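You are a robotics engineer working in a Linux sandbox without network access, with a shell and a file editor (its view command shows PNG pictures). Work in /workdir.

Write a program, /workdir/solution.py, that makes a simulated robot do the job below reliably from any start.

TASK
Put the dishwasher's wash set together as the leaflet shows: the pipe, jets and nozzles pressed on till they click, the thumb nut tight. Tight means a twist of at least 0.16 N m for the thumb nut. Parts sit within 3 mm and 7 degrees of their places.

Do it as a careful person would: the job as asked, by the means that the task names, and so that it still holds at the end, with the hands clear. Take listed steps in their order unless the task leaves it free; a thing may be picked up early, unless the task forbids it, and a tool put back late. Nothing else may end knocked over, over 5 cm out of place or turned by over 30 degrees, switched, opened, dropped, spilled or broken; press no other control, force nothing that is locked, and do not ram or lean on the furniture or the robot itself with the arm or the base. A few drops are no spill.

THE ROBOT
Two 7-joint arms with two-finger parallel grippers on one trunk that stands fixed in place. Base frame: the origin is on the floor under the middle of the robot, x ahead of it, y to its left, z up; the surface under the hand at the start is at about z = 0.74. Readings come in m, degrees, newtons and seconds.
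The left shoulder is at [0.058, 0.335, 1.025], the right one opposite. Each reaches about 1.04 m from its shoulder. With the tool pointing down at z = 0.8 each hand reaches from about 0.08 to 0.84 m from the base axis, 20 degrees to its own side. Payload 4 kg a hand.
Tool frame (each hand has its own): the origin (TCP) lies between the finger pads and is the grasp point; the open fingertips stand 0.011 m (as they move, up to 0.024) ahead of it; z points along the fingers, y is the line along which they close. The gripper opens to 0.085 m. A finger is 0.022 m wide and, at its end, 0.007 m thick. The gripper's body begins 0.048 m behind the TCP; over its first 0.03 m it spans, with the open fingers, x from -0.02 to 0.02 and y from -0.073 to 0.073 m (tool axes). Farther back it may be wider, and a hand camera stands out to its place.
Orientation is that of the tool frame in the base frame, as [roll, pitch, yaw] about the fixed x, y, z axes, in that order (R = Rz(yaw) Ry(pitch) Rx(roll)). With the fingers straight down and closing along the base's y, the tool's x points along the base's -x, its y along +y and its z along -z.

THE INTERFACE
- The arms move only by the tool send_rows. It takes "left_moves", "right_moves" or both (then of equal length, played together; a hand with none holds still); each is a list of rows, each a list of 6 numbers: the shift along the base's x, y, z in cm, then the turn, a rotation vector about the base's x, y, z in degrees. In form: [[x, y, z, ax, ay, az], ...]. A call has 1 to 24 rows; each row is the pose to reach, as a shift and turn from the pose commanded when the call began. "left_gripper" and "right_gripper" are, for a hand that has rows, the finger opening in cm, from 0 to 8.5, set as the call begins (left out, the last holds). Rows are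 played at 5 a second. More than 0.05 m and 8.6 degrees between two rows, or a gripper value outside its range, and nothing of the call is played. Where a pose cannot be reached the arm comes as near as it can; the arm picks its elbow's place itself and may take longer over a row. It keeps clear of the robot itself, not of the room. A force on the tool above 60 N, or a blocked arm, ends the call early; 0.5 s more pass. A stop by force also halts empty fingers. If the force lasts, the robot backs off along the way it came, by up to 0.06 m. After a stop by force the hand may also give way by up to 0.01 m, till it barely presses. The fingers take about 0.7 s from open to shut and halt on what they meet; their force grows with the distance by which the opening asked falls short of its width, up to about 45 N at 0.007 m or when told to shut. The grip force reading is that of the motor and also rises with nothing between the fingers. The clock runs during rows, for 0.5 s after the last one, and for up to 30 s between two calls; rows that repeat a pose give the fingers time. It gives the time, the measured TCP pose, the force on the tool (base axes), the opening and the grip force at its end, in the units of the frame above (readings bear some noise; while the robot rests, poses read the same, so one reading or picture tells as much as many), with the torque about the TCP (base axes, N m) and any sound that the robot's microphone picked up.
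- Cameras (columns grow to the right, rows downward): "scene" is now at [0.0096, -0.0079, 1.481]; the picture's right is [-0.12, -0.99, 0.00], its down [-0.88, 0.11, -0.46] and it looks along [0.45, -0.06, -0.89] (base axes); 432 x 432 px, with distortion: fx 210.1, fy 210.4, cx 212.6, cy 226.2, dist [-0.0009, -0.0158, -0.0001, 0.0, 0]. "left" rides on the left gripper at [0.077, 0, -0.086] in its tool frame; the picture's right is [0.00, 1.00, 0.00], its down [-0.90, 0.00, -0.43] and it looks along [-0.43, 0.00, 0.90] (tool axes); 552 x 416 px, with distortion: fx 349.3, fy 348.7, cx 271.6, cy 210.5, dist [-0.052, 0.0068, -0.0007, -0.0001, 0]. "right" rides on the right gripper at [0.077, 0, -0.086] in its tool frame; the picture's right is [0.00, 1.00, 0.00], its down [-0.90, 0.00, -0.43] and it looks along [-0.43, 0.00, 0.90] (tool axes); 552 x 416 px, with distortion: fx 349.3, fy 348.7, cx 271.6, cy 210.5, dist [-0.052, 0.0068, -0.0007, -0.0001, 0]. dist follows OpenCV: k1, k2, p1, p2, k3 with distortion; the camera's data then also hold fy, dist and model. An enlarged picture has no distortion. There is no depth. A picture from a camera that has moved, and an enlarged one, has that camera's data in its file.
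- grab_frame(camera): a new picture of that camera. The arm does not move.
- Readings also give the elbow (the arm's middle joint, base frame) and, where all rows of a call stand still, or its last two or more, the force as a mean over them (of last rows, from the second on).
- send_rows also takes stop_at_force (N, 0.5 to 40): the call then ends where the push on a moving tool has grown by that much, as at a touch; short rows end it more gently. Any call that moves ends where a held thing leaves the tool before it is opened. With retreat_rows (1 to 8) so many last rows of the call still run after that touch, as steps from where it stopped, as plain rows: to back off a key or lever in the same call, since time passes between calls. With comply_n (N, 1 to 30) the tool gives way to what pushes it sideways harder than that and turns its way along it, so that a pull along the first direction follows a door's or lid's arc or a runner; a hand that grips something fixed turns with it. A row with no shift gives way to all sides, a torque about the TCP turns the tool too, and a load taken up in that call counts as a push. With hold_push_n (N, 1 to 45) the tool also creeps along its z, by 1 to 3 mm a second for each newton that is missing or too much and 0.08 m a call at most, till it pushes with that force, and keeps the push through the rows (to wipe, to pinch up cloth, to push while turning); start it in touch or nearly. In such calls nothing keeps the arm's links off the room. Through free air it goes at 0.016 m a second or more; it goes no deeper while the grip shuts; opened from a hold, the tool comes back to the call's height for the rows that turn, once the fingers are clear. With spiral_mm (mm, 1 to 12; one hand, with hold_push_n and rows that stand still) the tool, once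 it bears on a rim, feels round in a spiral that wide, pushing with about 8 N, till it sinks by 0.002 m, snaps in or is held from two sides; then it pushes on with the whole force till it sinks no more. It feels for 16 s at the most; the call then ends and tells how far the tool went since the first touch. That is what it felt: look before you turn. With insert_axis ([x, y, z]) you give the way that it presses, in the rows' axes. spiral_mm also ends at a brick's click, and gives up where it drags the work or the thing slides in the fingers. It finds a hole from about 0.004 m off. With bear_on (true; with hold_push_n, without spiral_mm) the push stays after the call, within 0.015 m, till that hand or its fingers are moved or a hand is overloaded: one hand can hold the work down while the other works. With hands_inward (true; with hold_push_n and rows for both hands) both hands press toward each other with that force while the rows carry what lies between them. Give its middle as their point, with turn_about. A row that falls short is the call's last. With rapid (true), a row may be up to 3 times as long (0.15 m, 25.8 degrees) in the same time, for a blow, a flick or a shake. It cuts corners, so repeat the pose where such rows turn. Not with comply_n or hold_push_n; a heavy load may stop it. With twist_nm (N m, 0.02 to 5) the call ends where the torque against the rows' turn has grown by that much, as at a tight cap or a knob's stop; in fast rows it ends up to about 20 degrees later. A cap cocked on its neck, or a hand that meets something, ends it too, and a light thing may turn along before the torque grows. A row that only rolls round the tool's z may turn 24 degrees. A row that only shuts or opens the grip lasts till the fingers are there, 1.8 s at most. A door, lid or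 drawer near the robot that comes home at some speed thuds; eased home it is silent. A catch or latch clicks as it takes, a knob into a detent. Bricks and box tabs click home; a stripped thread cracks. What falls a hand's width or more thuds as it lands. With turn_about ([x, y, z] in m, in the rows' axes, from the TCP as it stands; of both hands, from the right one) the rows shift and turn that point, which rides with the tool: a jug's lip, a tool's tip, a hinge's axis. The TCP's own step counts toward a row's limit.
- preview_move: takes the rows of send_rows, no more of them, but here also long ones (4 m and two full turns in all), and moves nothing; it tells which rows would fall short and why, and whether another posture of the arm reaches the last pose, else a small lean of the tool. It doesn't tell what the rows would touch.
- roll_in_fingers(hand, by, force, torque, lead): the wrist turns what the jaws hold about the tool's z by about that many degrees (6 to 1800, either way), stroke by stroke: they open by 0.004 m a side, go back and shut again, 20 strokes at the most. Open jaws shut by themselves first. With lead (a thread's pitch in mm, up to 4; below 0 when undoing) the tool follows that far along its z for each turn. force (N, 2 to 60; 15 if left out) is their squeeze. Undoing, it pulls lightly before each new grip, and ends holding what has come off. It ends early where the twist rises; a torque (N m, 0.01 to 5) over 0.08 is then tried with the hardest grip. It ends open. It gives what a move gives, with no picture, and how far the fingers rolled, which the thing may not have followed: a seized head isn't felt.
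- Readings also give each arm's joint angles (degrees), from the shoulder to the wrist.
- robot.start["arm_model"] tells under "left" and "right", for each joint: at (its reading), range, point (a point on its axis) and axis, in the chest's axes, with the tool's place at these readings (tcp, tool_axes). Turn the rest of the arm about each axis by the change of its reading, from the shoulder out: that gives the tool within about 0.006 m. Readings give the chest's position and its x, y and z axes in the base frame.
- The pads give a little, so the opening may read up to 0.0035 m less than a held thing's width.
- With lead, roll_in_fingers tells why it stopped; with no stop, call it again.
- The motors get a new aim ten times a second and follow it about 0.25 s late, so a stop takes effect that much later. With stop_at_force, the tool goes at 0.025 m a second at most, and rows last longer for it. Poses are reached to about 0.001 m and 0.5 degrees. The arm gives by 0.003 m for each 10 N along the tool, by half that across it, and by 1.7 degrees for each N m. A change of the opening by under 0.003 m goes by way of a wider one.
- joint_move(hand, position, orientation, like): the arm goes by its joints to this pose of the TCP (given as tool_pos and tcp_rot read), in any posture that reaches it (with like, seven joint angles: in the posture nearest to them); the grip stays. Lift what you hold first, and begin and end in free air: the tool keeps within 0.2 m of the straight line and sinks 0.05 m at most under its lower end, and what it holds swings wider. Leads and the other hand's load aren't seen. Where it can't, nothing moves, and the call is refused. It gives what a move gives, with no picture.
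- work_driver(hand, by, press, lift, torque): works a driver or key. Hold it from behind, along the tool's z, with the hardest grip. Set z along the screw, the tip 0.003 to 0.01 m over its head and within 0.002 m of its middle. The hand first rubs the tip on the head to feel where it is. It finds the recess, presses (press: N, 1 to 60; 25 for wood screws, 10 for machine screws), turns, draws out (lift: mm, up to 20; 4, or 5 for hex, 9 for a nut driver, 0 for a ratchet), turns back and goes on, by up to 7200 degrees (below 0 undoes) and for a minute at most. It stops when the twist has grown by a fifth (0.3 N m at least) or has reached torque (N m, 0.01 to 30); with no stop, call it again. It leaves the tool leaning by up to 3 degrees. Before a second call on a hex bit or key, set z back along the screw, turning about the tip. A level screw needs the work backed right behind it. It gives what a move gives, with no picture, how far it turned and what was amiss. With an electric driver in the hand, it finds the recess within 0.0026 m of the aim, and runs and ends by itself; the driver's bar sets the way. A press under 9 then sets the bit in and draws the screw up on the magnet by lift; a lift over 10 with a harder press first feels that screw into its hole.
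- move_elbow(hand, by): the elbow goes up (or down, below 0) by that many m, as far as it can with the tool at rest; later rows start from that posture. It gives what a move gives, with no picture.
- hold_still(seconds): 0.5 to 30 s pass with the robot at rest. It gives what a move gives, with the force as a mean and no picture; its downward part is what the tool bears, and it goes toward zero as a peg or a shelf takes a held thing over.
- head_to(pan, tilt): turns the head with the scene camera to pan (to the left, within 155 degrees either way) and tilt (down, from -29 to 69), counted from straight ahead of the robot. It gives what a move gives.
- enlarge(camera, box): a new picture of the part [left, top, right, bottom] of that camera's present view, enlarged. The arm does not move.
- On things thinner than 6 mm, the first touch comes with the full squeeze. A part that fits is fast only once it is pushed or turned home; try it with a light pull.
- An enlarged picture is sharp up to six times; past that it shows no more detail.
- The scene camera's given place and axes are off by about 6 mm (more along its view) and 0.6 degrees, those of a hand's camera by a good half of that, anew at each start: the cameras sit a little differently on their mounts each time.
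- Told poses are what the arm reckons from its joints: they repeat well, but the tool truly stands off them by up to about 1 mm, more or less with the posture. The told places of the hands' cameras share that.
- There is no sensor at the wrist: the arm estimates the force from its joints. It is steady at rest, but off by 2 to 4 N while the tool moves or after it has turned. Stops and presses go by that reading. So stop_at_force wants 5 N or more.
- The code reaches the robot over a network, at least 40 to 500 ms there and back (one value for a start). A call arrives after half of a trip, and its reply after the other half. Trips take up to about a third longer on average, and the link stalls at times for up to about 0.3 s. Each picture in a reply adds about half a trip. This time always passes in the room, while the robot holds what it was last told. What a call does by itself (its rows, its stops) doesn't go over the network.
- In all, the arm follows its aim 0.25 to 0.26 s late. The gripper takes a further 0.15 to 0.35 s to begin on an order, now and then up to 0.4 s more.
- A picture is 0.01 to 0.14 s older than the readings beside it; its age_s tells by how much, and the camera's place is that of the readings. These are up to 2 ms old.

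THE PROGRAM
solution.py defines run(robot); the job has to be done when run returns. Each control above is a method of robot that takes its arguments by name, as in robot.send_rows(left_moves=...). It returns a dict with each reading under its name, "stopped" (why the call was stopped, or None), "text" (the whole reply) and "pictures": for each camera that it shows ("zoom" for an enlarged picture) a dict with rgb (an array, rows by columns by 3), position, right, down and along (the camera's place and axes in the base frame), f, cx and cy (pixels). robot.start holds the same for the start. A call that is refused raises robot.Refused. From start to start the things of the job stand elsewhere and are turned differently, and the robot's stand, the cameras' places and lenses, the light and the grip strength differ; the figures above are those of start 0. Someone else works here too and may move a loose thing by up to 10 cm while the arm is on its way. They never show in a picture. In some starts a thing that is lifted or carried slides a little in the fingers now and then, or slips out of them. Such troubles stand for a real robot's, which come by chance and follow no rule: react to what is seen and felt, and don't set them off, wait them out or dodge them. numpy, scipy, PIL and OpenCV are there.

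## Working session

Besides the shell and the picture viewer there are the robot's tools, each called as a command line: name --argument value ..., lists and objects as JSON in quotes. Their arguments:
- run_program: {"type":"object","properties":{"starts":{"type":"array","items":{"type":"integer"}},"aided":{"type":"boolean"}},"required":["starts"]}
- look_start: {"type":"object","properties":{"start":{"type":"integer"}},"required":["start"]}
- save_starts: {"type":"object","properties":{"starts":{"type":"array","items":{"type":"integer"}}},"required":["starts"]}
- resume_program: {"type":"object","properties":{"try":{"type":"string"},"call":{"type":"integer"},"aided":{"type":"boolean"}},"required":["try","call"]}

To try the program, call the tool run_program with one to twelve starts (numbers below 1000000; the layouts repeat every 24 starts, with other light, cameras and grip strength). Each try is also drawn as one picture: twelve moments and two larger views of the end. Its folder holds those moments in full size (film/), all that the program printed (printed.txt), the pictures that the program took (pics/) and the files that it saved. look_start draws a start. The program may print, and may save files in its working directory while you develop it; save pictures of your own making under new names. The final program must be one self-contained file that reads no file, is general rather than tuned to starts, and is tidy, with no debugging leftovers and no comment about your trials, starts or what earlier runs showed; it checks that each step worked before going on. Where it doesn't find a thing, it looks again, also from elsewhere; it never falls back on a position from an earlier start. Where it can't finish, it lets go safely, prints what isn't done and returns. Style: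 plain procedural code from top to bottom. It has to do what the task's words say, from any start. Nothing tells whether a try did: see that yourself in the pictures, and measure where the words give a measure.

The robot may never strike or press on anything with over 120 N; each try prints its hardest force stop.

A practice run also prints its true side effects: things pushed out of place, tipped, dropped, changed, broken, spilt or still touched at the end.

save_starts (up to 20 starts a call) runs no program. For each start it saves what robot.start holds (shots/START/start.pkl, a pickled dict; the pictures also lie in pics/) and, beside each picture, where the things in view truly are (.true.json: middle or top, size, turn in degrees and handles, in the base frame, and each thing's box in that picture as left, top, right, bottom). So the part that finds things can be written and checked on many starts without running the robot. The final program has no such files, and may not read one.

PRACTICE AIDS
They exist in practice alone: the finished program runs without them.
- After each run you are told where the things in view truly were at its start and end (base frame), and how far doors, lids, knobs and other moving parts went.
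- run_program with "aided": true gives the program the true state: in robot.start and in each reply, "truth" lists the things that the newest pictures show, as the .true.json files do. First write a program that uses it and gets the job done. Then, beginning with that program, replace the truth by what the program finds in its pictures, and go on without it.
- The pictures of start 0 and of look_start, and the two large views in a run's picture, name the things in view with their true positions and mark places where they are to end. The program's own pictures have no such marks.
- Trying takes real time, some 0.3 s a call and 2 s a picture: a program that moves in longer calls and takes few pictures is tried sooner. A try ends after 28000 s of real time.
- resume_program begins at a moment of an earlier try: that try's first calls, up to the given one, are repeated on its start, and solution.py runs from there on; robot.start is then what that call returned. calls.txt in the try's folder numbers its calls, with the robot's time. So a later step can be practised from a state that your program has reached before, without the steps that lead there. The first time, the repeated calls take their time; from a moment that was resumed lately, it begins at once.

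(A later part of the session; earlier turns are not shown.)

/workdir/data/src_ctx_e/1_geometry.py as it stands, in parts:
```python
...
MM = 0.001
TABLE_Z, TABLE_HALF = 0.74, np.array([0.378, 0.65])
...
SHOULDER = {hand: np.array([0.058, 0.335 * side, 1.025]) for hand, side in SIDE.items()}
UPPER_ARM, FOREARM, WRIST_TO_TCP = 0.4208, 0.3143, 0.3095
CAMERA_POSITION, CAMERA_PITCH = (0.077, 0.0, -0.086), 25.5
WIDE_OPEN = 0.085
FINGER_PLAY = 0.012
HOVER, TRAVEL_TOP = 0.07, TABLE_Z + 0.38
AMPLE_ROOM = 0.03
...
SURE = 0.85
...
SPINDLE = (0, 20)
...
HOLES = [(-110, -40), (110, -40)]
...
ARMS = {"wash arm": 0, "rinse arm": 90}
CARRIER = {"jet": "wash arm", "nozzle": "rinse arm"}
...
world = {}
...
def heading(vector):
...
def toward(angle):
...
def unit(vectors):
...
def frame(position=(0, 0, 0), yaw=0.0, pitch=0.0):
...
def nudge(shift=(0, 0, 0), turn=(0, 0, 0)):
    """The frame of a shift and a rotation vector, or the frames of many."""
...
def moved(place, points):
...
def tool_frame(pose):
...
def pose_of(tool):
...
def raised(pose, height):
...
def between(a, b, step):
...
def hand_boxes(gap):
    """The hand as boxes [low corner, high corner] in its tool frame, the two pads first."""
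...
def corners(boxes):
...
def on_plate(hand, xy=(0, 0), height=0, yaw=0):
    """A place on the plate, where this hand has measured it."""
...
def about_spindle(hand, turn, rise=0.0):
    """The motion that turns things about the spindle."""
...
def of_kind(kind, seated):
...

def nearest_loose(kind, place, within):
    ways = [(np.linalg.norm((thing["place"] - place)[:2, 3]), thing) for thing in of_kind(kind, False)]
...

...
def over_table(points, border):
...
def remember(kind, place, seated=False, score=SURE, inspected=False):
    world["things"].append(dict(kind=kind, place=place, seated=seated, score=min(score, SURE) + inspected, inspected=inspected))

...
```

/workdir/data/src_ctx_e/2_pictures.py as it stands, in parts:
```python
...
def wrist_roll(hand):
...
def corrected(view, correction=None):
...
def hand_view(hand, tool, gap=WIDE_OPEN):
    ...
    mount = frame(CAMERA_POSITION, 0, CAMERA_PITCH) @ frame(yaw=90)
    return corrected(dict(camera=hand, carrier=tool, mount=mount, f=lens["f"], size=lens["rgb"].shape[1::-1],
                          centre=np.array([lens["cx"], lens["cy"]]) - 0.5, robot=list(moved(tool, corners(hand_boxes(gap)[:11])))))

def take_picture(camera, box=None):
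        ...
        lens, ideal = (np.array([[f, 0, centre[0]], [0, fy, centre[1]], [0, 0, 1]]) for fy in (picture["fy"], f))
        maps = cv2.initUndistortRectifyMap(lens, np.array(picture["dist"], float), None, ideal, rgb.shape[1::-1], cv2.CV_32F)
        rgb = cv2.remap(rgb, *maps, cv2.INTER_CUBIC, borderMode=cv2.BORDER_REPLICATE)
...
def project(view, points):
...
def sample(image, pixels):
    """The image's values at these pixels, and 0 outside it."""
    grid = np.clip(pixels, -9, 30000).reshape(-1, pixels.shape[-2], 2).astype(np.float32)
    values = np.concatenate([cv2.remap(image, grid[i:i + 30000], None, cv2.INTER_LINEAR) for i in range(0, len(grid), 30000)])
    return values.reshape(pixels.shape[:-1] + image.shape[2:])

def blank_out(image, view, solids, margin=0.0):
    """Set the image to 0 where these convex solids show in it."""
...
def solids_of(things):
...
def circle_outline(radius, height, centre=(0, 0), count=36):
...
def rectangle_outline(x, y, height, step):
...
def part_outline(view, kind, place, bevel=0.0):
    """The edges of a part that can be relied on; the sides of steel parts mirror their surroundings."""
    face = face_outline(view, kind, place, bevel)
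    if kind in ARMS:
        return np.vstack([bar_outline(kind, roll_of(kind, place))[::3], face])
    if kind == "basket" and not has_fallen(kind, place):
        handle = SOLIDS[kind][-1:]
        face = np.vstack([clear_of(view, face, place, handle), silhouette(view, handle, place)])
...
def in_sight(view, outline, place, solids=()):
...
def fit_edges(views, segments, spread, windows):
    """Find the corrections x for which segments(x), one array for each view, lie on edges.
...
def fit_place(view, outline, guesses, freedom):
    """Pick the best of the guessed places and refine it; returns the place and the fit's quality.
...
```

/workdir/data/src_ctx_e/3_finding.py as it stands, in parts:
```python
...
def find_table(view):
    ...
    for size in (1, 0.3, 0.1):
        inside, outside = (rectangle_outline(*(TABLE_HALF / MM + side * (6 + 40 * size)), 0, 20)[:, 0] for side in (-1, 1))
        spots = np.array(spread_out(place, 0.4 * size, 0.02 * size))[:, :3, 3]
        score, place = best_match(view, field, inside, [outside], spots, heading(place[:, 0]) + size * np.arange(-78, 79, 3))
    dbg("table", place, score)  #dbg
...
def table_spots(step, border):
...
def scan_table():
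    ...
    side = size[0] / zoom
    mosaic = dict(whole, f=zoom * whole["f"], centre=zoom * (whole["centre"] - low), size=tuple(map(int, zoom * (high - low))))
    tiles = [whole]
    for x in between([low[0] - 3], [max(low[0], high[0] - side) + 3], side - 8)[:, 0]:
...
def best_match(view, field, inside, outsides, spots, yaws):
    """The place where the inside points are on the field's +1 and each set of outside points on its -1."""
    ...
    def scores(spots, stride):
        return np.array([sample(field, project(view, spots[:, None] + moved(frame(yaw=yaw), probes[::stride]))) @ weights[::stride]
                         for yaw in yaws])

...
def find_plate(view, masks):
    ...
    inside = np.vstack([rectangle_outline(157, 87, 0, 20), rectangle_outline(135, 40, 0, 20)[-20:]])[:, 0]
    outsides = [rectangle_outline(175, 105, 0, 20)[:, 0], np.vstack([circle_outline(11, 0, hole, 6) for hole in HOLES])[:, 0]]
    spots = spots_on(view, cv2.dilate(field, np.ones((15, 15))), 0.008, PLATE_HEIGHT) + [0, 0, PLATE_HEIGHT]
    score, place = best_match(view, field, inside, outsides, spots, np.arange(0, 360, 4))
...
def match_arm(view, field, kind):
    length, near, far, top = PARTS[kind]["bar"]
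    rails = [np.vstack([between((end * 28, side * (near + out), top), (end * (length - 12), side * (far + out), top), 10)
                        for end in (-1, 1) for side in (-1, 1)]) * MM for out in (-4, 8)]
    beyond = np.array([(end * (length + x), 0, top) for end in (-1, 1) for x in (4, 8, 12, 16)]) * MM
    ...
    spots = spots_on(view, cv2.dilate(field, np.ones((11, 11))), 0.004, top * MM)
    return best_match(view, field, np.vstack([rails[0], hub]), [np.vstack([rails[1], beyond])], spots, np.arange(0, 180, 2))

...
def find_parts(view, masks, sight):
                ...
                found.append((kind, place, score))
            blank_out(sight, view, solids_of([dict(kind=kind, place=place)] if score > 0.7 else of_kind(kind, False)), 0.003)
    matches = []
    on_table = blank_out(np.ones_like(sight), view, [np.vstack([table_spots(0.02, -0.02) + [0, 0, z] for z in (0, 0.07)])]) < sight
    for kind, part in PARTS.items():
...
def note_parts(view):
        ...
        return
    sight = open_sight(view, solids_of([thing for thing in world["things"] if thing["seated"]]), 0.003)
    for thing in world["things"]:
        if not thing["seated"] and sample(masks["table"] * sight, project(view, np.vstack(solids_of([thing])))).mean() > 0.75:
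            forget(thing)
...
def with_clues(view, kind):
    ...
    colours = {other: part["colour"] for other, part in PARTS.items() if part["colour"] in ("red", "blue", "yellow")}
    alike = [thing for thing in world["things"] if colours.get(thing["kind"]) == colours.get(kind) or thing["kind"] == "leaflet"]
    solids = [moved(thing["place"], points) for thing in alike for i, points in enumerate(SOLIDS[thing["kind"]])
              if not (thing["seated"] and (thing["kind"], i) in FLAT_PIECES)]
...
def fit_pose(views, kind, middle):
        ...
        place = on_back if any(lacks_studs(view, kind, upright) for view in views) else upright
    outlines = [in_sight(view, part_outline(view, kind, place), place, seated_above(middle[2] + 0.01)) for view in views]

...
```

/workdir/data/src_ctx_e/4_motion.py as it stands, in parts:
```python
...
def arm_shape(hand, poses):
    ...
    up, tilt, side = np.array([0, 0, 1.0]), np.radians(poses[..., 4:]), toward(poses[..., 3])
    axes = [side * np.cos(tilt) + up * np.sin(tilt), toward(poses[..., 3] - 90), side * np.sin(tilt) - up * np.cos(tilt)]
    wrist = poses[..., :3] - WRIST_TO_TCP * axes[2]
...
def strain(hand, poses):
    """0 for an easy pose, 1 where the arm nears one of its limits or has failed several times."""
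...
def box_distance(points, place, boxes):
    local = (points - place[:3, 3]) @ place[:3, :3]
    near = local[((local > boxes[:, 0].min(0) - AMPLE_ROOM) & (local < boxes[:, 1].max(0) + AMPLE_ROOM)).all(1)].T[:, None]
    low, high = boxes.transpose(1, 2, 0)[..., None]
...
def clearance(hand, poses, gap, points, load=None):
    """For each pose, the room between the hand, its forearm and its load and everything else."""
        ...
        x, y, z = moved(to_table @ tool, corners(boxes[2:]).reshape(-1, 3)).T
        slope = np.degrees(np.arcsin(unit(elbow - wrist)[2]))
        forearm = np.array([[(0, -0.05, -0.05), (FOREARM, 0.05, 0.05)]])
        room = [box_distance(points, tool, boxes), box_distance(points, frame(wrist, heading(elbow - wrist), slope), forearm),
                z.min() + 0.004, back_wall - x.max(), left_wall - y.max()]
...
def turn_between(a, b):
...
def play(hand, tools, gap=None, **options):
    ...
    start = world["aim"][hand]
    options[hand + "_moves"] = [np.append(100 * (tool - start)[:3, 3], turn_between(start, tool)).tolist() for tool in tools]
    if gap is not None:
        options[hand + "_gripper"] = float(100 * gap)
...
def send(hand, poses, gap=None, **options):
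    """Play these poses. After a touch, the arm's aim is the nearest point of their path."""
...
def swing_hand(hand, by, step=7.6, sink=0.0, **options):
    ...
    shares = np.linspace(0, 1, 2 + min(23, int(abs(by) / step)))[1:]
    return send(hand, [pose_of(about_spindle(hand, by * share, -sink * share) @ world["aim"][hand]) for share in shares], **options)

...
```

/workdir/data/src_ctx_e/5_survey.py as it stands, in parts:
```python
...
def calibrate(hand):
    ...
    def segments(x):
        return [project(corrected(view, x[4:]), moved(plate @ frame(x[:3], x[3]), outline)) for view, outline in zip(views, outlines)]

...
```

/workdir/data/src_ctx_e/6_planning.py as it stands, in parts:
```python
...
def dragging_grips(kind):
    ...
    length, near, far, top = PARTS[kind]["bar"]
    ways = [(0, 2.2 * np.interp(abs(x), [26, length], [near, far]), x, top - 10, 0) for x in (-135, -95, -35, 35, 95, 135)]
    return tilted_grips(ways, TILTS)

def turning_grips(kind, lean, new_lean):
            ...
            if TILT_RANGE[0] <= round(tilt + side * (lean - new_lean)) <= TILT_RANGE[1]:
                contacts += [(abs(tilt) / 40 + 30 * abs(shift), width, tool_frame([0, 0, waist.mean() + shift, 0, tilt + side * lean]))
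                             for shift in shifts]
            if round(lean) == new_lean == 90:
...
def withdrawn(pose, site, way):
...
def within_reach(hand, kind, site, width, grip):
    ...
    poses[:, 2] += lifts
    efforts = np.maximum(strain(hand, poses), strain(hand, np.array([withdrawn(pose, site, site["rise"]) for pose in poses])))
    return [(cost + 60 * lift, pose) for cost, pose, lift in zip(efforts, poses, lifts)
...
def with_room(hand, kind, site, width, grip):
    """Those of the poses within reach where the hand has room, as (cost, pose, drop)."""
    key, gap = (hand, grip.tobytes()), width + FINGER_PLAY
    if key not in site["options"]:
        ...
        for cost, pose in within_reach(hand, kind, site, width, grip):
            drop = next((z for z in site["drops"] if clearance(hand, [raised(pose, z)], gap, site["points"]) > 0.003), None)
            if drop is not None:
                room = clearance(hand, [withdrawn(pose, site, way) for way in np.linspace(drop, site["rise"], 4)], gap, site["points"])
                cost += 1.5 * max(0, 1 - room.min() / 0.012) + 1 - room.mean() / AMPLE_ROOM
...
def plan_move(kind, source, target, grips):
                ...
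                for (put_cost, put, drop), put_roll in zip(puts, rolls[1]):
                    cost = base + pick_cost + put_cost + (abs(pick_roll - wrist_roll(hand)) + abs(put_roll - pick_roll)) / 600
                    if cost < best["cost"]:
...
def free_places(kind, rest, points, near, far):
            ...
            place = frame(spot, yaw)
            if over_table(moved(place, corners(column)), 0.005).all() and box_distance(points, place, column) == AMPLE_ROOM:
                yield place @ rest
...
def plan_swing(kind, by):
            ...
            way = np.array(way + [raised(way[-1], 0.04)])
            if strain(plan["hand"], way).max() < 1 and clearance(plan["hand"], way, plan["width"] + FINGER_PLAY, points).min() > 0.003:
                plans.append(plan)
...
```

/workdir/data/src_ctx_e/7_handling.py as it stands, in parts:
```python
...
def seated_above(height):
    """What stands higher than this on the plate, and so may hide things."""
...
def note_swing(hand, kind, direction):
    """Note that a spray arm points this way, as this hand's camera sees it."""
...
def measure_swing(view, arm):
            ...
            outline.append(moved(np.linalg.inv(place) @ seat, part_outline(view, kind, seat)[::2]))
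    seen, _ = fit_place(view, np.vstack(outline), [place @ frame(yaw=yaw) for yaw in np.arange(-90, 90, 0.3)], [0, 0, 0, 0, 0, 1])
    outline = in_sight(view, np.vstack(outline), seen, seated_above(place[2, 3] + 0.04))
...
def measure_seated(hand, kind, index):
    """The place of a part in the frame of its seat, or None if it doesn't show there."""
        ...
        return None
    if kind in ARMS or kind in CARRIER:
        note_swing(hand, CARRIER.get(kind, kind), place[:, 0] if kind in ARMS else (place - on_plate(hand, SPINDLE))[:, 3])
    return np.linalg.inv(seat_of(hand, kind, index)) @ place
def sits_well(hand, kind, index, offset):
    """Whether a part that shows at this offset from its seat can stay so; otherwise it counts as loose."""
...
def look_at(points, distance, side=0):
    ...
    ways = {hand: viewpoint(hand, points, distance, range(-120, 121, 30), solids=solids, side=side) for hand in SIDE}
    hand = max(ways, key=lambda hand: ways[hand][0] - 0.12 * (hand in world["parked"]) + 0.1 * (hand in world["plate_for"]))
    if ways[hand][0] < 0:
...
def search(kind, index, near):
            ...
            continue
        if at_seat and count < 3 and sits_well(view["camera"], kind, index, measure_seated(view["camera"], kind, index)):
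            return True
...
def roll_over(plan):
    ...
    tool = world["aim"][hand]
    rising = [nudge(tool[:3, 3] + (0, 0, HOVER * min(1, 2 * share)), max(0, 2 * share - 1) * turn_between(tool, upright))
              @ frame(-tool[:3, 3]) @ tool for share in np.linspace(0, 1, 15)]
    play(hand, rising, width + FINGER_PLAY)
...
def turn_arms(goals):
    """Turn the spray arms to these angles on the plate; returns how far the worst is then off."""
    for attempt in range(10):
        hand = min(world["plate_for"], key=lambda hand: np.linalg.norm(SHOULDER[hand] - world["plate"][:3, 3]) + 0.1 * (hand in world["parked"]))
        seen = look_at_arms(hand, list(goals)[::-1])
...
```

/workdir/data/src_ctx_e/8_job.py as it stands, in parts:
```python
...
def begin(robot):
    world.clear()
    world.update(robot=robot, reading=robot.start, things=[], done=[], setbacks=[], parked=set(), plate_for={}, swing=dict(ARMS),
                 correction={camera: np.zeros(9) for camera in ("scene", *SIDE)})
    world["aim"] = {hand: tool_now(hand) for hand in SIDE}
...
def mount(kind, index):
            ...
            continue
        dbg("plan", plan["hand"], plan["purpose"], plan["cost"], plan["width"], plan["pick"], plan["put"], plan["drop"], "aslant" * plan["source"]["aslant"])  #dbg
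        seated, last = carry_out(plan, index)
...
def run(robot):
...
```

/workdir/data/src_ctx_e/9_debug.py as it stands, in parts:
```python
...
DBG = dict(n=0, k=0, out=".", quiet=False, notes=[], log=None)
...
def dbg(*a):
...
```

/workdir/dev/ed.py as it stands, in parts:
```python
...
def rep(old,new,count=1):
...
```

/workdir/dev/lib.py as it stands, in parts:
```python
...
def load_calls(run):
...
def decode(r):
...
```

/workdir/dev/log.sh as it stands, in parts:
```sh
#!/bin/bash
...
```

```bash
cd /workdir && cat > /tmp/e1.py <<'E'
exec(open('/workdir/dev/ed.py').read())
rep('''    world["things"].append(dict(kind=kind, place=place, seated=seated, score=min(score, SURE) + inspected, inspected=inspected))''',
'''    score = min(score, SURE) + inspected
    world["things"].append(dict(kind=kind, place=place, seated=seated, score=score, inspected=inspected))''')
rep('''    return corrected(dict(camera=hand, carrier=tool, mount=mount, f=lens["f"], size=lens["rgb"].shape[1::-1],
                          centre=np.array([lens["cx"], lens["cy"]]) - 0.5, robot=list(moved(tool, corners(hand_boxes(gap)[:11])))))''',
'''    gripper = list(moved(tool, corners(hand_boxes(gap)[:11])))
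    return corrected(dict(camera=hand, carrier=tool, mount=mount, f=lens["f"], size=lens["rgb"].shape[1::-1],
                          centre=np.array([lens["cx"], lens["cy"]]) - 0.5, robot=gripper))''')
rep('''        maps = cv2.initUndistortRectifyMap(lens, np.array(picture["dist"], float), None, ideal, rgb.shape[1::-1], cv2.CV_32F)''',
'''        distortion = np.array(picture["dist"], float)
        maps = cv2.initUndistortRectifyMap(lens, distortion, None, ideal, rgb.shape[1::-1], cv2.CV_32F)''')
rep('''    values = np.concatenate([cv2.remap(image, grid[i:i + 30000], None, cv2.INTER_LINEAR) for i in range(0, len(grid), 30000)])
    return values.reshape(''','''    values = [cv2.remap(image, grid[i:i + 30000], None, cv2.INTER_LINEAR) for i in range(0, len(grid), 30000)]
    return np.concatenate(values).reshape(''')
rep('''        inside, outside = (rectangle_outline(*(TABLE_HALF / MM + side * (6 + 40 * size)), 0, 20)[:, 0] for side in (-1, 1))''',
'''        band = 6 + 40 * size
        inside, outside = (rectangle_outline(*(TABLE_HALF / MM + side * band), 0, 20)[:, 0] for side in (-1, 1))''')
rep('''        score, place = best_match(view, field, inside, [outside], spots, heading(place[:, 0]) + size * np.arange(-78, 79, 3))''',
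'''        yaws = heading(place[:, 0]) + size * np.arange(-78, 79, 3)
        score, place = best_match(view, field, inside, [outside], spots, yaws)''')
rep('''    mosaic = dict(whole, f=zoom * whole["f"], centre=zoom * (whole["centre"] - low), size=tuple(map(int, zoom * (high - low))))''',
'''    mosaic = dict(whole, f=zoom * whole["f"], centre=zoom * (whole["centre"] - low),
                  size=tuple(map(int, zoom * (high - low))))''')
rep('''        return np.array([sample(field, project(view, spots[:, None] + moved(frame(yaw=yaw), probes[::stride]))) @ weights[::stride]
                         for yaw in yaws])''','''        shapes = [moved(frame(yaw=yaw), probes[::stride]) for yaw in yaws]
        return np.array([sample(field, project(view, spots[:, None] + shape)) @ weights[::stride] for shape in shapes])''')
rep('''    outsides = [rectangle_outline(175, 105, 0, 20)[:, 0], np.vstack([circle_outline(11, 0, hole, 6) for hole in HOLES])[:, 0]]''',
'''    outsides = [rectangle_outline(175, 105, 0, 20)[:, 0],
                np.vstack([circle_outline(11, 0, hole, 6) for hole in HOLES])[:, 0]]''')
rep('''    rails = [np.vstack([between((end * 28, side * (near + out), top), (end * (length - 12), side * (far + out), top), 10)
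                        for end in (-1, 1) for side in (-1, 1)]) * MM for out in (-4, 8)]''',
'''    inner, outer = (np.vstack([between((28, near + out, top), (length - 12, far + out, top), 10) * (end, side, 1)
                               for end in (-1, 1) for side in (-1, 1)]) * MM for out in (-4, 8))''')
rep('''np.vstack([rails[0], hub]), [np.vstack([rails[1], beyond])]''','''np.vstack([inner, hub]), [np.vstack([outer, beyond])]''')
rep('''            blank_out(sight, view, solids_of([dict(kind=kind, place=place)] if score > 0.7 else of_kind(kind, False)), 0.003)''',
'''            arms = [dict(kind=kind, place=place)] if score > 0.7 else of_kind(kind, False)
            blank_out(sight, view, solids_of(arms), 0.003)''')
rep('''    on_table = blank_out(np.ones_like(sight), view, [np.vstack([table_spots(0.02, -0.02) + [0, 0, z] for z in (0, 0.07)])]) < sight''',
'''    table_top = np.vstack([table_spots(0.02, -0.02) + [0, 0, z] for z in (0, 0.07)])
    on_table = blank_out(np.ones_like(sight), view, [table_top]) < sight''')
rep('''        if not thing["seated"] and sample(masks["table"] * sight, project(view, np.vstack(solids_of([thing])))).mean() > 0.75:''',
'''        bare = sample(masks["table"] * sight, project(view, np.vstack(solids_of([thing])))).mean()
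        if bare > 0.75 and not thing["seated"]:''')
rep('''    alike = [thing for thing in world["things"] if colours.get(thing["kind"]) == colours.get(kind) or thing["kind"] == "leaflet"]''',
'''    alike = [thing for thing in world["things"]
             if colours.get(thing["kind"]) == colours.get(kind) or thing["kind"] == "leaflet"]''')
rep('''    outlines = [in_sight(view, part_outline(view, kind, place), place, seated_above(middle[2] + 0.01)) for view in views]''',
'''    hiding = seated_above(middle[2] + 0.01)
    outlines = [in_sight(view, part_outline(view, kind, place), place, hiding) for view in views]''')
rep('''    axes = [side * np.cos(tilt) + up * np.sin(tilt), toward(poses[..., 3] - 90), side * np.sin(tilt) - up * np.cos(tilt)]''',
'''    sine, cosine = np.sin(tilt), np.cos(tilt)
    axes = [side * cosine + up * sine, toward(poses[..., 3] - 90), side * sine - up * cosine]''')
rep('''    near = local[((local > boxes[:, 0].min(0) - AMPLE_ROOM) & (local < boxes[:, 1].max(0) + AMPLE_ROOM)).all(1)].T[:, None]''',
'''    close = (local > boxes[:, 0].min(0) - AMPLE_ROOM) & (local < boxes[:, 1].max(0) + AMPLE_ROOM)
    near = local[close.all(1)].T[:, None]''')
rep('''        slope = np.degrees(np.arcsin(unit(elbow - wrist)[2]))
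        forearm = np.array([[(0, -0.05, -0.05), (FOREARM, 0.05, 0.05)]])
        room = [box_distance(points, tool, boxes), box_distance(points, frame(wrist, heading(elbow - wrist), slope), forearm),''',
'''        forearm = frame(wrist, heading(elbow - wrist), np.degrees(np.arcsin(unit(elbow - wrist)[2])))
        room = [box_distance(points, tool, boxes), box_distance(points, forearm, FOREARM_BOX),''')
rep('''CAMERA_POSITION, CAMERA_PITCH = ''','''FOREARM_BOX = np.array([[(0, -0.05, -0.05), (FOREARM, 0.05, 0.05)]])
CAMERA_POSITION, CAMERA_PITCH = ''')
rep('''    options[hand + "_moves"] = [np.append(100 * (tool - start)[:3, 3], turn_between(start, tool)).tolist() for tool in tools]''',
'''    options[hand + "_moves"] = [np.append(100 * (tool - start)[:3, 3], turn_between(start, tool)).tolist()
                                for tool in tools]''')
rep('''    return send(hand, [pose_of(about_spindle(hand, by * share, -sink * share) @ world["aim"][hand]) for share in shares], **options)''',
'''    motions = [about_spindle(hand, by * share, -sink * share) for share in shares]
    return send(hand, [pose_of(motion @ world["aim"][hand]) for motion in motions], **options)''')
rep('''        return [project(corrected(view, x[4:]), moved(plate @ frame(x[:3], x[3]), outline)) for view, outline in zip(views, outlines)]''',
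'''        place = plate @ frame(x[:3], x[3])
        return [project(corrected(view, x[4:]), moved(place, outline)) for view, outline in zip(views, outlines)]''')
rep('''    ways = [(0, 2.2 * np.interp(abs(x), [26, length], [near, far]), x, top - 10, 0) for x in (-135, -95, -35, 35, 95, 135)]''',
'''    ways = [(0, 2.2 * np.interp(abs(x), [26, length], [near, far]), x, top - 10, 0)
            for x in (-135, -95, -35, 35, 95, 135)]''')
rep('''                contacts += [(abs(tilt) / 40 + 30 * abs(shift), width, tool_frame([0, 0, waist.mean() + shift, 0, tilt + side * lean]))
                             for shift in shifts]''','''                for shift in shifts:
                    across = tool_frame([0, 0, waist.mean() + shift, 0, tilt + side * lean])
                    contacts.append((abs(tilt) / 40 + 30 * abs(shift), width, across))''')
rep('''    efforts = np.maximum(strain(hand, poses), strain(hand, np.array([withdrawn(pose, site, site["rise"]) for pose in poses])))''',
'''    hovering = np.array([withdrawn(pose, site, site["rise"]) for pose in poses])
    efforts = np.maximum(strain(hand, poses), strain(hand, hovering))''')
rep('''    key, gap = (hand, grip.tobytes()), width + FINGER_PLAY''','''    key, gap, points = (hand, grip.tobytes()), width + FINGER_PLAY, site["points"]''')
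rep('''clearance(hand, [raised(pose, z)], gap, site["points"]) > 0.003), None)''','''clearance(hand, [raised(pose, z)], gap, points) > 0.003), None)''')
rep('''                room = clearance(hand, [withdrawn(pose, site, way) for way in np.linspace(drop, site["rise"], 4)], gap, site["points"])''',
'''                way_out = [withdrawn(pose, site, way) for way in np.linspace(drop, site["rise"], 4)]
                room = clearance(hand, way_out, gap, points)''')
rep('''                    cost = base + pick_cost + put_cost + (abs(pick_roll - wrist_roll(hand)) + abs(put_roll - pick_roll)) / 600''',
'''                    rolling = abs(pick_roll - wrist_roll(hand)) + abs(put_roll - pick_roll)
                    cost = base + pick_cost + put_cost + rolling / 600''')
rep('''            if over_table(moved(place, corners(column)), 0.005).all() and box_distance(points, place, column) == AMPLE_ROOM:''',
'''            borne = over_table(moved(place, corners(column)), 0.005).all()
            if borne and box_distance(points, place, column) == AMPLE_ROOM:''')
rep('''            if strain(plan["hand"], way).max() < 1 and clearance(plan["hand"], way, plan["width"] + FINGER_PLAY, points).min() > 0.003:''',
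'''            room = clearance(plan["hand"], way, plan["width"] + FINGER_PLAY, points).min()
            if room > 0.003 and strain(plan["hand"], way).max() < 1:''')
rep('''def nearest_loose(''','''def seated_things():
    return [thing for thing in world["things"] if thing["seated"]]


def nearest_loose(''')
rep('''solids_of([thing for thing in world["things"] if thing["seated"]])''','solids_of(seated_things())',2)
rep('''    seen, _ = fit_place(view, np.vstack(outline), [place @ frame(yaw=yaw) for yaw in np.arange(-90, 90, 0.3)], [0, 0, 0, 0, 0, 1])''',
'''    guesses = [place @ frame(yaw=yaw) for yaw in np.arange(-90, 90, 0.3)]
    seen, _ = fit_place(view, np.vstack(outline), guesses, [0, 0, 0, 0, 0, 1])''')
rep('''    if kind in ARMS or kind in CARRIER:
        note_swing(hand, CARRIER.get(kind, kind), place[:, 0] if kind in ARMS else (place - on_plate(hand, SPINDLE))[:, 3])''',
'''    if kind in ARMS:
        note_swing(hand, kind, place[:, 0])
    if kind in CARRIER:
        note_swing(hand, CARRIER[kind], (place - on_plate(hand, SPINDLE))[:, 3])''')
rep('''    hand = max(ways, key=lambda hand: ways[hand][0] - 0.12 * (hand in world["parked"]) + 0.1 * (hand in world["plate_for"]))''',
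'''    parked, calibrated = world["parked"], world["plate_for"]
    hand = max(ways, key=lambda hand: ways[hand][0] - 0.12 * (hand in parked) + 0.1 * (hand in calibrated))''')
rep('''        if at_seat and count < 3 and sits_well(view["camera"], kind, index, measure_seated(view["camera"], kind, index)):''',
'''        camera = view["camera"]
        if at_seat and count < 3 and sits_well(camera, kind, index, measure_seated(camera, kind, index)):''')
rep('''    rising = [nudge(tool[:3, 3] + (0, 0, HOVER * min(1, 2 * share)), max(0, 2 * share - 1) * turn_between(tool, upright))
              @ frame(-tool[:3, 3]) @ tool for share in np.linspace(0, 1, 15)]''',
'''    rising = [nudge(tool[:3, 3] + (0, 0, HOVER * min(1, stage)), max(0, stage - 1) * turn_between(tool, upright))
              @ frame(-tool[:3, 3]) @ tool for stage in np.linspace(0, 2, 15)]''')
rep('''    for attempt in range(10):
        hand = min(world["plate_for"], key=lambda hand: np.linalg.norm(SHOULDER[hand] - world["plate"][:3, 3]) + 0.1 * (hand in world["parked"]))''',
'''    ways = {hand: np.linalg.norm(SHOULDER[hand] - world["plate"][:3, 3]) for hand in world["plate_for"]}
    for attempt in range(10):
        hand = min(ways, key=lambda hand: ways[hand] + 0.1 * (hand in world["parked"]))''')
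rep('''    world.update(robot=robot, reading=robot.start, things=[], done=[], setbacks=[], parked=set(), plate_for={}, swing=dict(ARMS),
                 correction=''','''    world.update(robot=robot, reading=robot.start, things=[], done=[], setbacks=[], parked=set(), plate_for={},
                 swing=dict(ARMS), correction=''')
rep('''        dbg("plan", plan["hand"], plan["purpose"], plan["cost"], plan["width"], plan["pick"], plan["put"], plan["drop"],''','''        dbg("plan", plan["hand"], plan["purpose"], plan["cost"], plan["width"], plan["pick"], plan.get("put"), plan.get("drop"),''')
E
python /tmp/e1.py && awk 'length>120 && !/#dbg$/ {print FILENAME":"FNR": "$0}' src/[1-8]*.py; python dev/build.py dev; cat dev/lib.py | head -60
```

```text
src/2_pictures.py:291:     x, quality = fit_edges([view], lambda x: [project(view, moved(guess @ nudge(x[:3], x[3:]), outline))], freedom, windows)
2340 lines
# exec this to get the program's functions offline
import glob,pickle,os,shutil,sys,json
for _f in sorted(glob.glob('/workdir/src/[1-9]_*.py')): exec(compile(open(_f).read(),_f,'exec'))
np.set_printoptions(precision=4,suppress=True,linewidth=200)
def outdir(d='/tmp/o'):
    shutil.rmtree(d,ignore_errors=True);os.makedirs(d);DBG.update(out=d,log=False,n=0,k=0)
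def load_calls(run):
    f=open(f'/workdir/runs/{run}/calls.pkl','rb');start=pickle.load(f);C=[]
    while True:
        try: c=pickle.load(f)
        except Exception: break
        C.append(c)
    return start,C
def decode(r):
    return dict(r,pictures={k:dict(p,rgb=cv2.imdecode(np.frombuffer(p['rgb'],np.uint8),1)) if isinstance(p['rgb'],bytes) else p for k,p in r.get('pictures',{}).items()})
class EndOfLog(BaseException): pass
class Replay:
    class Refused(Exception): pass
    def __init__(s,start,C): s.start=start;s.C=C;s.i=0
    def __getattr__(s,name):
        def f(**kw):
            if s.i>=len(s.C) or s.C[s.i][0]!=name: raise EndOfLog(f'call {s.i+1}: {name}')
            s.i+=1;return decode(s.C[s.i-1][2])
        return f
def mont(ims,cols,fn='/tmp/a.png',sc=1):
    ims=[cv2.resize(i,None,fx=sc,fy=sc,interpolation=cv2.INTER_AREA) for i in ims]
    h=max(i.shape[0] for i in ims);w=max(i.shape[1] for i in ims);M=np.zeros((h*((len(ims)+cols-1)//cols),w*cols,3),np.uint8)
    for k,i in enumerate(ims): M[k//cols*h:k//cols*h+i.shape[0],k%cols*w:k%cols*w+i.shape[1]]=i
    cv2.imwrite(fn,M[...,::-1])
```

```bash
cd /workdir && cat > /tmp/e2.py <<'E'
exec(open('/workdir/dev/ed.py').read())
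rep('''    x, quality = fit_edges([view], lambda x: [project(view, moved(guess @ nudge(x[:3], x[3:]), outline))], freedom, windows)''',
'''    x, quality = fit_edges([view], lambda x: [project(view, moved(guess @ nudge(x[:3], x[3:]), outline))],
                           freedom, windows)''')
E
python /tmp/e2.py; cat > dev/same.py <<'E'
# replays logged runs with the present source and tells where its calls first differ
exec(open('/workdir/dev/lib.py').read())
class Check(Replay):
    def __getattr__(s,name):
        def f(**kw):
            if s.i>=len(s.C) or s.C[s.i][0]!=name: raise EndOfLog(f'call {s.i+1}: {name}')
            a=s.C[s.i][1]
            if set(a)!=set(kw) or any((a[k]!=kw[k]) if isinstance(a[k],str) else (np.shape(a[k])!=np.shape(kw[k]) or not np.allclose(a[k],kw[k],atol=float(os.environ.get('TOL',.01)))) for k in a): raise EndOfLog(f'call {s.i+1}: {name} differs')
            s.i+=1;return decode(s.C[s.i-1][2])
        return f
for r in sys.argv[1:]:
    DBG.update(out='/tmp',log=False,n=0,k=0,quiet=True);rb=Check(*load_calls(r));t=time.time()
    try: run(rb);print(r,'same',rb.i,len(rb.C),round(time.time()-t))
    except EndOfLog as e: print(r,e)
E
(python dev/same.py 044_start112 & python dev/same.py 044_start109; wait); python dev/build.py dev
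```

```text
The wash set is assembled.
044_start112 same 441 441 107
The wash set is assembled.
044_start109 same 374 374 108
2341 lines
```

run_program --starts '[114,115,116,117,118,119]'

```text
start 114: the program ran to its end; ended at 777 s after 417 calls; force stops 0; side effects: none; picture: runs/045_start114/film.png
truly, at the start (base frame, m): sump plate middle [0.653, 0.022, 0.844], turned -87.0 degrees; filter basket middle [0.659, -0.3, 0.768], turned 3.0 degrees; bearing ring middle [0.609, 0.439, 0.745], turned 52.0 degrees; wash arm middle [0.655, 0.316, 0.752], turned -5.0 degrees; spacer middle [0.843, 0.212, 0.752], turned 108.0 degrees; rinse arm middle [0.507, -0.172, 0.75], turned -85.0 degrees; overflow pipe middle [0.769, -0.28, 0.771], turned 132.0 degrees; wash jet middle [0.481, 0.164, 0.748], turned 38.0 degrees; wash jet middle [0.666, 0.533, 0.748], turned -137.0 degrees; wash jet middle [0.552, 0.518, 0.748], turned -165.0 degrees; rinse nozzle middle [0.502, -0.369, 0.748], turned 52.0 degrees; rinse nozzle middle [0.679, -0.391, 0.748], turned -97.0 degrees; rinse nozzle middle [0.606, -0.216, 0.748], turned -128.0 degrees; rinse nozzle middle [0.824, -0.133, 0.748], turned 61.0 degrees; thumb nut middle [0.725, -0.208, 0.748], turned 52.0 degrees
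truly, at the end (base frame, m): sump plate middle [0.653, 0.022, 0.844], turned -87.0 degrees; filter basket middle [0.608, 0.13, 0.782], turned -87.0 degrees; filter basket middle [0.619, -0.09, 0.782], turned 93.0 degrees; wash arm middle [0.673, 0.023, 0.88], turned -87.0 degrees; spacer middle [0.673, 0.023, 0.904], turned 95.0 degrees; rinse arm middle [0.673, 0.023, 0.926], turned 2.0 degrees; overflow pipe middle [0.595, 0.019, 0.821], turned 164.0 degrees; wash jet middle [0.671, 0.088, 0.893], turned 40.0 degrees; wash jet middle [0.668, 0.148, 0.893], turned -180.0 degrees; wash jet middle [0.679, -0.102, 0.893], turned -166.0 degrees; wash jet middle [0.676, -0.042, 0.893], turned -29.0 degrees; rinse nozzle middle [0.615, 0.021, 0.939], turned -112.0 degrees; rinse nozzle middle [0.731, 0.025, 0.939], turned 80.0 degrees; thumb nut middle [0.673, 0.023, 0.943], turned 24.0 degrees
The wash set is assembled.

start 115: the program ran to its end; ended at 770 s after 368 calls; force stops 0; side effects: none; picture: runs/045_start115/film.png
truly, at the start (base frame, m): sump plate middle [0.579, 0.047, 0.844], turned -97.0 degrees; filter basket middle [0.44, 0.308, 0.768], turned -10.0 degrees; filter basket middle [0.467, -0.245, 0.768], turned -149.0 degrees; bearing ring middle [0.59, 0.326, 0.745], turned 83.0 degrees; wash arm middle [0.801, 0.277, 0.752], turned 92.0 degrees; spacer middle [0.451, 0.405, 0.752], turned -151.0 degrees; rinse arm middle [0.701, -0.471, 0.75], turned 61.0 degrees; overflow pipe middle [0.752, -0.261, 0.771], turned 180.0 degrees; wash jet middle [0.821, 0.093, 0.748], turned 178.0 degrees; wash jet middle [0.528, 0.444, 0.748], turned -10.0 degrees; wash jet middle [0.431, 0.223, 0.748], turned 173.0 degrees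; wash jet middle [0.744, 0.179, 0.748], turned 113.0 degrees; rinse nozzle middle [0.594, -0.206, 0.748], turned -14.0 degrees; rinse nozzle middle [0.532, -0.217, 0.748], turned -48.0 degrees; rinse nozzle middle [0.483, -0.424, 0.748], turned -4.0 degrees; rinse nozzle middle [0.548, -0.374, 0.748], turned -73.0 degrees
truly, at the end (base frame, m): sump plate middle [0.579, 0.047, 0.844], turned -97.0 degrees; filter basket middle [0.552, 0.161, 0.782], turned -97.0 degrees; filter basket middle [0.526, -0.058, 0.782], turned -97.0 degrees; wash arm middle [0.598, 0.045, 0.88], turned 83.0 degrees; spacer middle [0.598, 0.045, 0.904], turned 170.0 degrees; rinse arm middle [0.598, 0.045, 0.926], turned -7.0 degrees; overflow pipe middle [0.521, 0.054, 0.821], turned -157.0 degrees; wash jet middle [0.591, -0.02, 0.893], turned 126.0 degrees; wash jet middle [0.584, -0.079, 0.893], turned -16.0 degrees; wash jet middle [0.613, 0.169, 0.893], turned 151.0 degrees; wash jet middle [0.606, 0.109, 0.893], turned 46.0 degrees; rinse nozzle middle [0.541, 0.051, 0.939], turned 8.0 degrees; rinse nozzle middle [0.656, 0.038, 0.939], turned -25.0 degrees; rinse nozzle middle [0.71, 0.031, 0.939], turned -82.0 degrees; rinse nozzle middle [0.487, 0.058, 0.939], turned -34.0 degrees; thumb nut middle [0.599, 0.044, 0.943], turned -72.0 degrees
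The wash set is assembled.

start 116: the program ran to its end; ended at 917 s after 522 calls; force stops 0; side effects: none; picture: runs/045_start116/film.png
truly, at the start (base frame, m): sump plate middle [0.69, 0.045, 0.844], turned -89.0 degrees; filter basket middle [0.522, 0.159, 0.768], turned 55.0 degrees; filter basket middle [0.735, -0.177, 0.768], turned -138.0 degrees; bearing ring middle [0.659, 0.317, 0.745], turned 129.0 degrees; wash arm middle [0.678, 0.427, 0.752], turned -5.0 degrees; spacer middle [0.761, 0.292, 0.752], turned 137.0 degrees; rinse arm middle [0.766, -0.262, 0.75], turned -1.0 degrees; overflow pipe middle [0.717, -0.334, 0.771], turned 128.0 degrees; wash jet middle [0.55, 0.312, 0.748], turned 116.0 degrees; wash jet middle [0.498, 0.405, 0.748], turned -25.0 degrees; wash jet middle [0.479, -0.06, 0.748], turned -22.0 degrees; wash jet middle [0.486, 0.323, 0.748], turned -154.0 degrees; rinse nozzle middle [0.695, -0.531, 0.748], turned -136.0 degrees; rinse nozzle middle [0.778, -0.343, 0.748], turned 105.0 degrees; rinse nozzle middle [0.503, -0.287, 0.748], turned -83.0 degrees; rinse nozzle middle [0.58, -0.345, 0.748], turned 145.0 degrees
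truly, at the end (base frame, m): sump plate middle [0.69, 0.045, 0.844], turned -89.0 degrees; filter basket middle [0.648, 0.154, 0.782], turned 91.0 degrees; filter basket middle [0.65, -0.066, 0.782], turned -90.0 degrees; wash arm middle [0.709, 0.045, 0.88], turned -89.0 degrees; rinse arm middle [0.709, 0.045, 0.926], turned 1.0 degrees; overflow pipe middle [0.632, 0.044, 0.821], turned 129.0 degrees; wash jet middle [0.708, 0.11, 0.893], turned 117.0 degrees; wash jet middle [0.711, -0.08, 0.893], turned 6.0 degrees; wash jet middle [0.71, -0.02, 0.893], turned -66.0 degrees; wash jet middle [0.707, 0.17, 0.893], turned -169.0 degrees; rinse nozzle middle [0.822, 0.046, 0.939], turned 13.0 degrees; rinse nozzle middle [0.767, 0.046, 0.939], turned 164.0 degrees; rinse nozzle middle [0.651, 0.044, 0.939], turned -41.0 degrees; rinse nozzle middle [0.597, 0.044, 0.939], turned 176.0 degrees; thumb nut middle [0.71, 0.045, 0.943], turned -8.0 degrees
The wash set is assembled.

start 117: the program ran to its end; ended at 807 s after 361 calls; force stops 0; side effects: none; picture: runs/045_start117/film.png
truly, at the start (base frame, m): sump plate middle [0.477, -0.004, 0.844], turned -95.0 degrees; filter basket middle [0.59, 0.338, 0.768], turned -106.0 degrees; filter basket middle [0.333, -0.253, 0.768], turned 19.0 degrees; bearing ring middle [0.459, 0.364, 0.745], turned -95.0 degrees; wash arm middle [0.322, 0.045, 0.752], turned 89.0 degrees; spacer middle [0.661, 0.137, 0.752], turned 145.0 degrees; rinse arm middle [0.526, -0.224, 0.75], turned -1.0 degrees; overflow pipe middle [0.64, -0.313, 0.771], turned -63.0 degrees; wash jet middle [0.442, 0.282, 0.748], turned -61.0 degrees; wash jet middle [0.419, 0.427, 0.748], turned -138.0 degrees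; wash jet middle [0.425, 0.226, 0.748], turned 128.0 degrees; wash jet middle [0.698, 0.189, 0.748], turned 24.0 degrees; rinse nozzle middle [0.67, -0.161, 0.748], turned 101.0 degrees; rinse nozzle middle [0.327, -0.187, 0.748], turned 116.0 degrees; rinse nozzle middle [0.423, -0.387, 0.748], turned 37.0 degrees; rinse nozzle middle [0.556, -0.41, 0.748], turned 54.0 degrees
truly, at the end (base frame, m): sump plate middle [0.477, -0.004, 0.844], turned -95.0 degrees; filter basket middle [0.447, 0.109, 0.782], turned -95.0 degrees; filter basket middle [0.427, -0.11, 0.782], turned 85.0 degrees; wash arm middle [0.497, -0.006, 0.88], turned 84.0 degrees; spacer middle [0.496, -0.006, 0.904], turned 99.0 degrees; rinse arm middle [0.497, -0.005, 0.926], turned -5.0 degrees; overflow pipe middle [0.419, 0.002, 0.821], turned -14.0 degrees; wash jet middle [0.509, 0.118, 0.893], turned -83.0 degrees; wash jet middle [0.485, -0.13, 0.893], turned 172.0 degrees; wash jet middle [0.503, 0.059, 0.893], turned 107.0 degrees; wash jet middle [0.49, -0.071, 0.893], turned -12.0 degrees; rinse nozzle middle [0.554, -0.011, 0.939], turned 127.0 degrees; rinse nozzle middle [0.439, 0.0, 0.939], turned 113.0 degrees; thumb nut middle [0.497, -0.006, 0.943], turned 17.0 degrees
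The wash set is assembled.

start 118: the program ran to its end; ended at 719 s after 338 calls; force stops 0; side effects: none; picture: runs/045_start118/film.png
truly, at the start (base frame, m): sump plate middle [0.364, -0.333, 0.844], turned -177.0 degrees; filter basket middle [0.595, 0.068, 0.768], turned -136.0 degrees; filter basket middle [0.578, -0.61, 0.768], turned -74.0 degrees; bearing ring middle [0.314, -0.053, 0.745], turned -55.0 degrees; wash arm middle [0.4, -0.152, 0.752], turned -178.0 degrees; spacer middle [0.58, -0.282, 0.752], turned -53.0 degrees; rinse arm middle [0.387, -0.638, 0.75], turned 82.0 degrees; overflow pipe middle [0.482, -0.483, 0.771], turned -168.0 degrees; wash jet middle [0.468, -0.091, 0.748], turned 91.0 degrees; wash jet middle [0.483, -0.048, 0.748], turned -93.0 degrees; wash jet middle [0.305, 0.083, 0.748], turned 173.0 degrees; rinse nozzle middle [0.59, -0.762, 0.748], turned 110.0 degrees; rinse nozzle middle [0.533, -0.535, 0.748], turned 107.0 degrees; thumb nut middle [0.612, -0.44, 0.748], turned -7.0 degrees; leaflet middle [0.773, -0.308, 0.873], turned -81.0 degrees
truly, at the end (base frame, m): sump plate middle [0.364, -0.333, 0.844], turned -177.0 degrees; filter basket middle [0.252, -0.301, 0.782], turned -176.0 degrees; filter basket middle [0.471, -0.286, 0.782], turned 3.0 degrees; wash arm middle [0.365, -0.353, 0.88], turned -177.0 degrees; spacer middle [0.365, -0.353, 0.904], turned -67.0 degrees; rinse arm middle [0.365, -0.353, 0.926], turned 93.0 degrees; overflow pipe middle [0.361, -0.275, 0.821], turned -135.0 degrees; wash jet middle [0.49, -0.346, 0.893], turned -119.0 degrees; wash jet middle [0.3, -0.356, 0.893], turned -38.0 degrees; wash jet middle [0.24, -0.36, 0.893],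 turned 116.0 degrees; rinse nozzle middle [0.362, -0.295, 0.938], turned 18.0 degrees; thumb nut middle [0.365, -0.353, 0.943], turned -64.0 degrees
The wash set is assembled.

start 119: the program ran to its end; ended at 1494 s after 547 calls; force stops 0; side effects: none; picture: runs/045_start119/film.png
truly, at the start (base frame, m): sump plate middle [0.522, 0.015, 0.844], turned -92.0 degrees; filter basket middle [0.667, 0.388, 0.768], turned 173.0 degrees; filter basket middle [0.867, -0.298, 0.768], turned -158.0 degrees; bearing ring middle [0.537, 0.48, 0.745], turned -139.0 degrees; wash arm middle [0.648, 0.268, 0.752], turned -10.0 degrees; spacer middle [0.609, 0.472, 0.752], turned -77.0 degrees; rinse arm middle [0.608, -0.204, 0.75], turned -4.0 degrees; overflow pipe middle [0.846, -0.138, 0.771], turned 167.0 degrees; wash jet middle [0.418, 0.244, 0.748], turned 10.0 degrees; wash jet middle [0.683, 0.045, 0.748], turned -112.0 degrees; wash jet middle [0.725, 0.357, 0.748], turned -88.0 degrees; wash jet middle [0.691, 0.145, 0.748], turned 148.0 degrees; rinse nozzle middle [0.698, -0.027, 0.748], turned 34.0 degrees; rinse nozzle middle [0.724, -0.488, 0.748], turned 110.0 degrees; rinse nozzle middle [0.697, -0.331, 0.748], turned -120.0 degrees; thumb nut middle [0.463, -0.303, 0.748], turned -48.0 degrees
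truly, at the end (base frame, m): sump plate middle [0.522, 0.015, 0.844], turned -92.0 degrees; filter basket middle [0.485, 0.126, 0.782], turned 88.0 degrees; filter basket middle [0.477, -0.094, 0.782], turned 88.0 degrees; bearing ring middle [0.542, 0.014, 0.863], turned 177.0 degrees; wash arm middle [0.542, 0.014, 0.88], turned -93.0 degrees; spacer middle [0.542, 0.014, 0.904], turned -126.0 degrees; rinse arm middle [0.542, 0.014, 0.926], turned -4.0 degrees; overflow pipe middle [0.464, 0.017, 0.821], turned 126.0 degrees; wash jet middle [0.547, 0.139, 0.893], turned -7.0 degrees; wash jet middle [0.545, 0.079, 0.893], turned -162.0 degrees; rinse nozzle middle [0.484, 0.018, 0.939], turned 91.0 degrees; rinse nozzle middle [0.43, 0.021, 0.938], turned 144.0 degrees; rinse nozzle middle [0.6, 0.01, 0.939], turned -49.0 degrees; thumb nut middle [0.463, -0.303, 0.748], turned -48.0 degrees
Not done: these parts are not on: nozzle, nut
```

```bash
cd /workdir && python dev/events.py 045 | cut -c1-900
```

```text
start114 was0:spiral rin0:spiral tign:2/-6.82
start115 rin0:empty rin0:search noz3:miss noz3:nostud tign:2/-6.95
start116 noz3:nostud noz3:miss noz3:nostudx2 noz3:miss noz3:nostudx2 noz3:miss noz3:nostud noz3:miss noz3:nostudx2 noz3:miss noz3:nostudx2 noz3:miss noz3:nostudx2 noz3:miss noz3:relay noz3:unseen@340 tign:2/-7
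start117 bas0:empty bas0:search noz2:miss tign:2/-6.94
start118 tign:2/-7
start119 bas1:SLIP@48 bas1:drop@48 bas1:search bas1:insp.63 bas1:relayx2 bas1:insp.85 bas1:relay was0:search jet3:SLIP@205 jet3:drop@205 jet3:search noz3:SLIP@302 noz3:drop@302 noz3:search noz3:unseen@306 noz3:unseen@309 noz3:unseen@312 noz3:RECOVER@340 noz3:search noz3:unseen@379 noz3:unseen@382 noz3:unseen@385 noz3:search noz3:unseen@460 noz3:unseen@463 noz3:unseen@467
```

```bash
cd /workdir && bash dev/log.sh 045_start119 293 400 | cut -c1-160 | head -90
```

```text
295 650 seated nozzle <0.3 0.2 0.8 y0.0 t0.0> 0.979
295 650 ===== ('nozzle', 3)
295 650 plan right seat 1.08 0.014 [723.0 -485.2 769.7 y-75 t20] [649.3 6.6 959.7 y-4 t20] 0 
298 656 measured nozzle <724.1 -488.6 740.4 y0.0 t0.0> 1
299 660    >  f12 [722.8 -485.9 769.8 y-75 t20] F (-1.6 -1.3 -0.8) gap 25.5
300 662 gripped (-0.465 -0.546 0.585) 14 (-2.5 -1.3 -2)
302 668    >  {} [636.5 6.9 991.6 y-4 t20] F (1.3 -0.5 1.3) gap 0 heard: thud STOP19 the held thing left the tool; 
302 668 DROPPED nozzle [636.5 6.9 991.6 y-4 t20]
303 671    > hold_still {'seconds': 2} [636.5 6.8 991.5 y-4 t20] F (1.5 0 0.4) gap 0
303 671 SEARCH nozzle (0.639 0.0067 0.962)
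306 676 seated nozzle <-2.6 -23.1 -0.6 y-12.0 t0.0> 0.156
306 676 stray right 0 None
309 681 seated nozzle <-2.7 -23.2 -0.2 y-12.0 t0.0> 0.198
309 681 stray right 0 None
312 686 seated nozzle <-2.4 -23.3 6.0 y-12.0 t0.0> 0
312 686 stray right 0 None
314 693 table <757.2 9.8 740.0 y-0.1 t0.0> 0.684
317 693 stray scene 0 None
319 705 stray right 0 None
321 713 stray right 0 None
323 719 stray right 0 None
326 730 stray left 0 None
329 740 stray left 0 None
331 748 stray left 0 None
333 757 stray left 0 None
336 766 stray left 0 None
338 773 stray left 0 None
340 782 stray left 0 None
340 782 RECOVER left (122 -14.4 149 137 -66 44.8 137)
342 795    > joint_move {'hand': 'left', 'position': [0.46456374028894415, 0.5278883746685216, 1.12], 'orientation': [180.0, 0.0, 25.381334848229844], 'like': [
344 800 stray left 0 None
347 810 stray left 0 None
349 818 stray left 0 None
351 825 stray left 0 None
353 832 stray left 0 None
355 838 stray left 0 None
358 848 stray left 0 None
361 859 stray left 0 None
364 871 stray right 0 None
366 878 stray right 0 None
369 887 stray right 0 None
372 898 stray right 0 None
374 904 stray right 0 None
376 913 stray right 0 None
376 913 SEARCH nozzle (0.639 0.0067 0.962)
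379 922 seated nozzle <-2.6 -23.3 0.4 y-12.0 t0.0> 0.167
379 922 stray right 0 None
382 927 seated nozzle <-2.4 -23.2 -0.6 y-12.0 t0.0> 0.167
382 927 stray right 0 None
385 933 seated nozzle <-2.4 -23.3 6.0 y-12.0 t0.0> 0
385 933 stray right 0 None
387 940 table <757.2 10.4 740.0 y-0.0 t0.0> 0.685
390 940 stray scene 0 None
393 952 stray left 0 None
395 959 stray left 0 None
397 968 stray left 0 None
399 974 stray left 0 None
```

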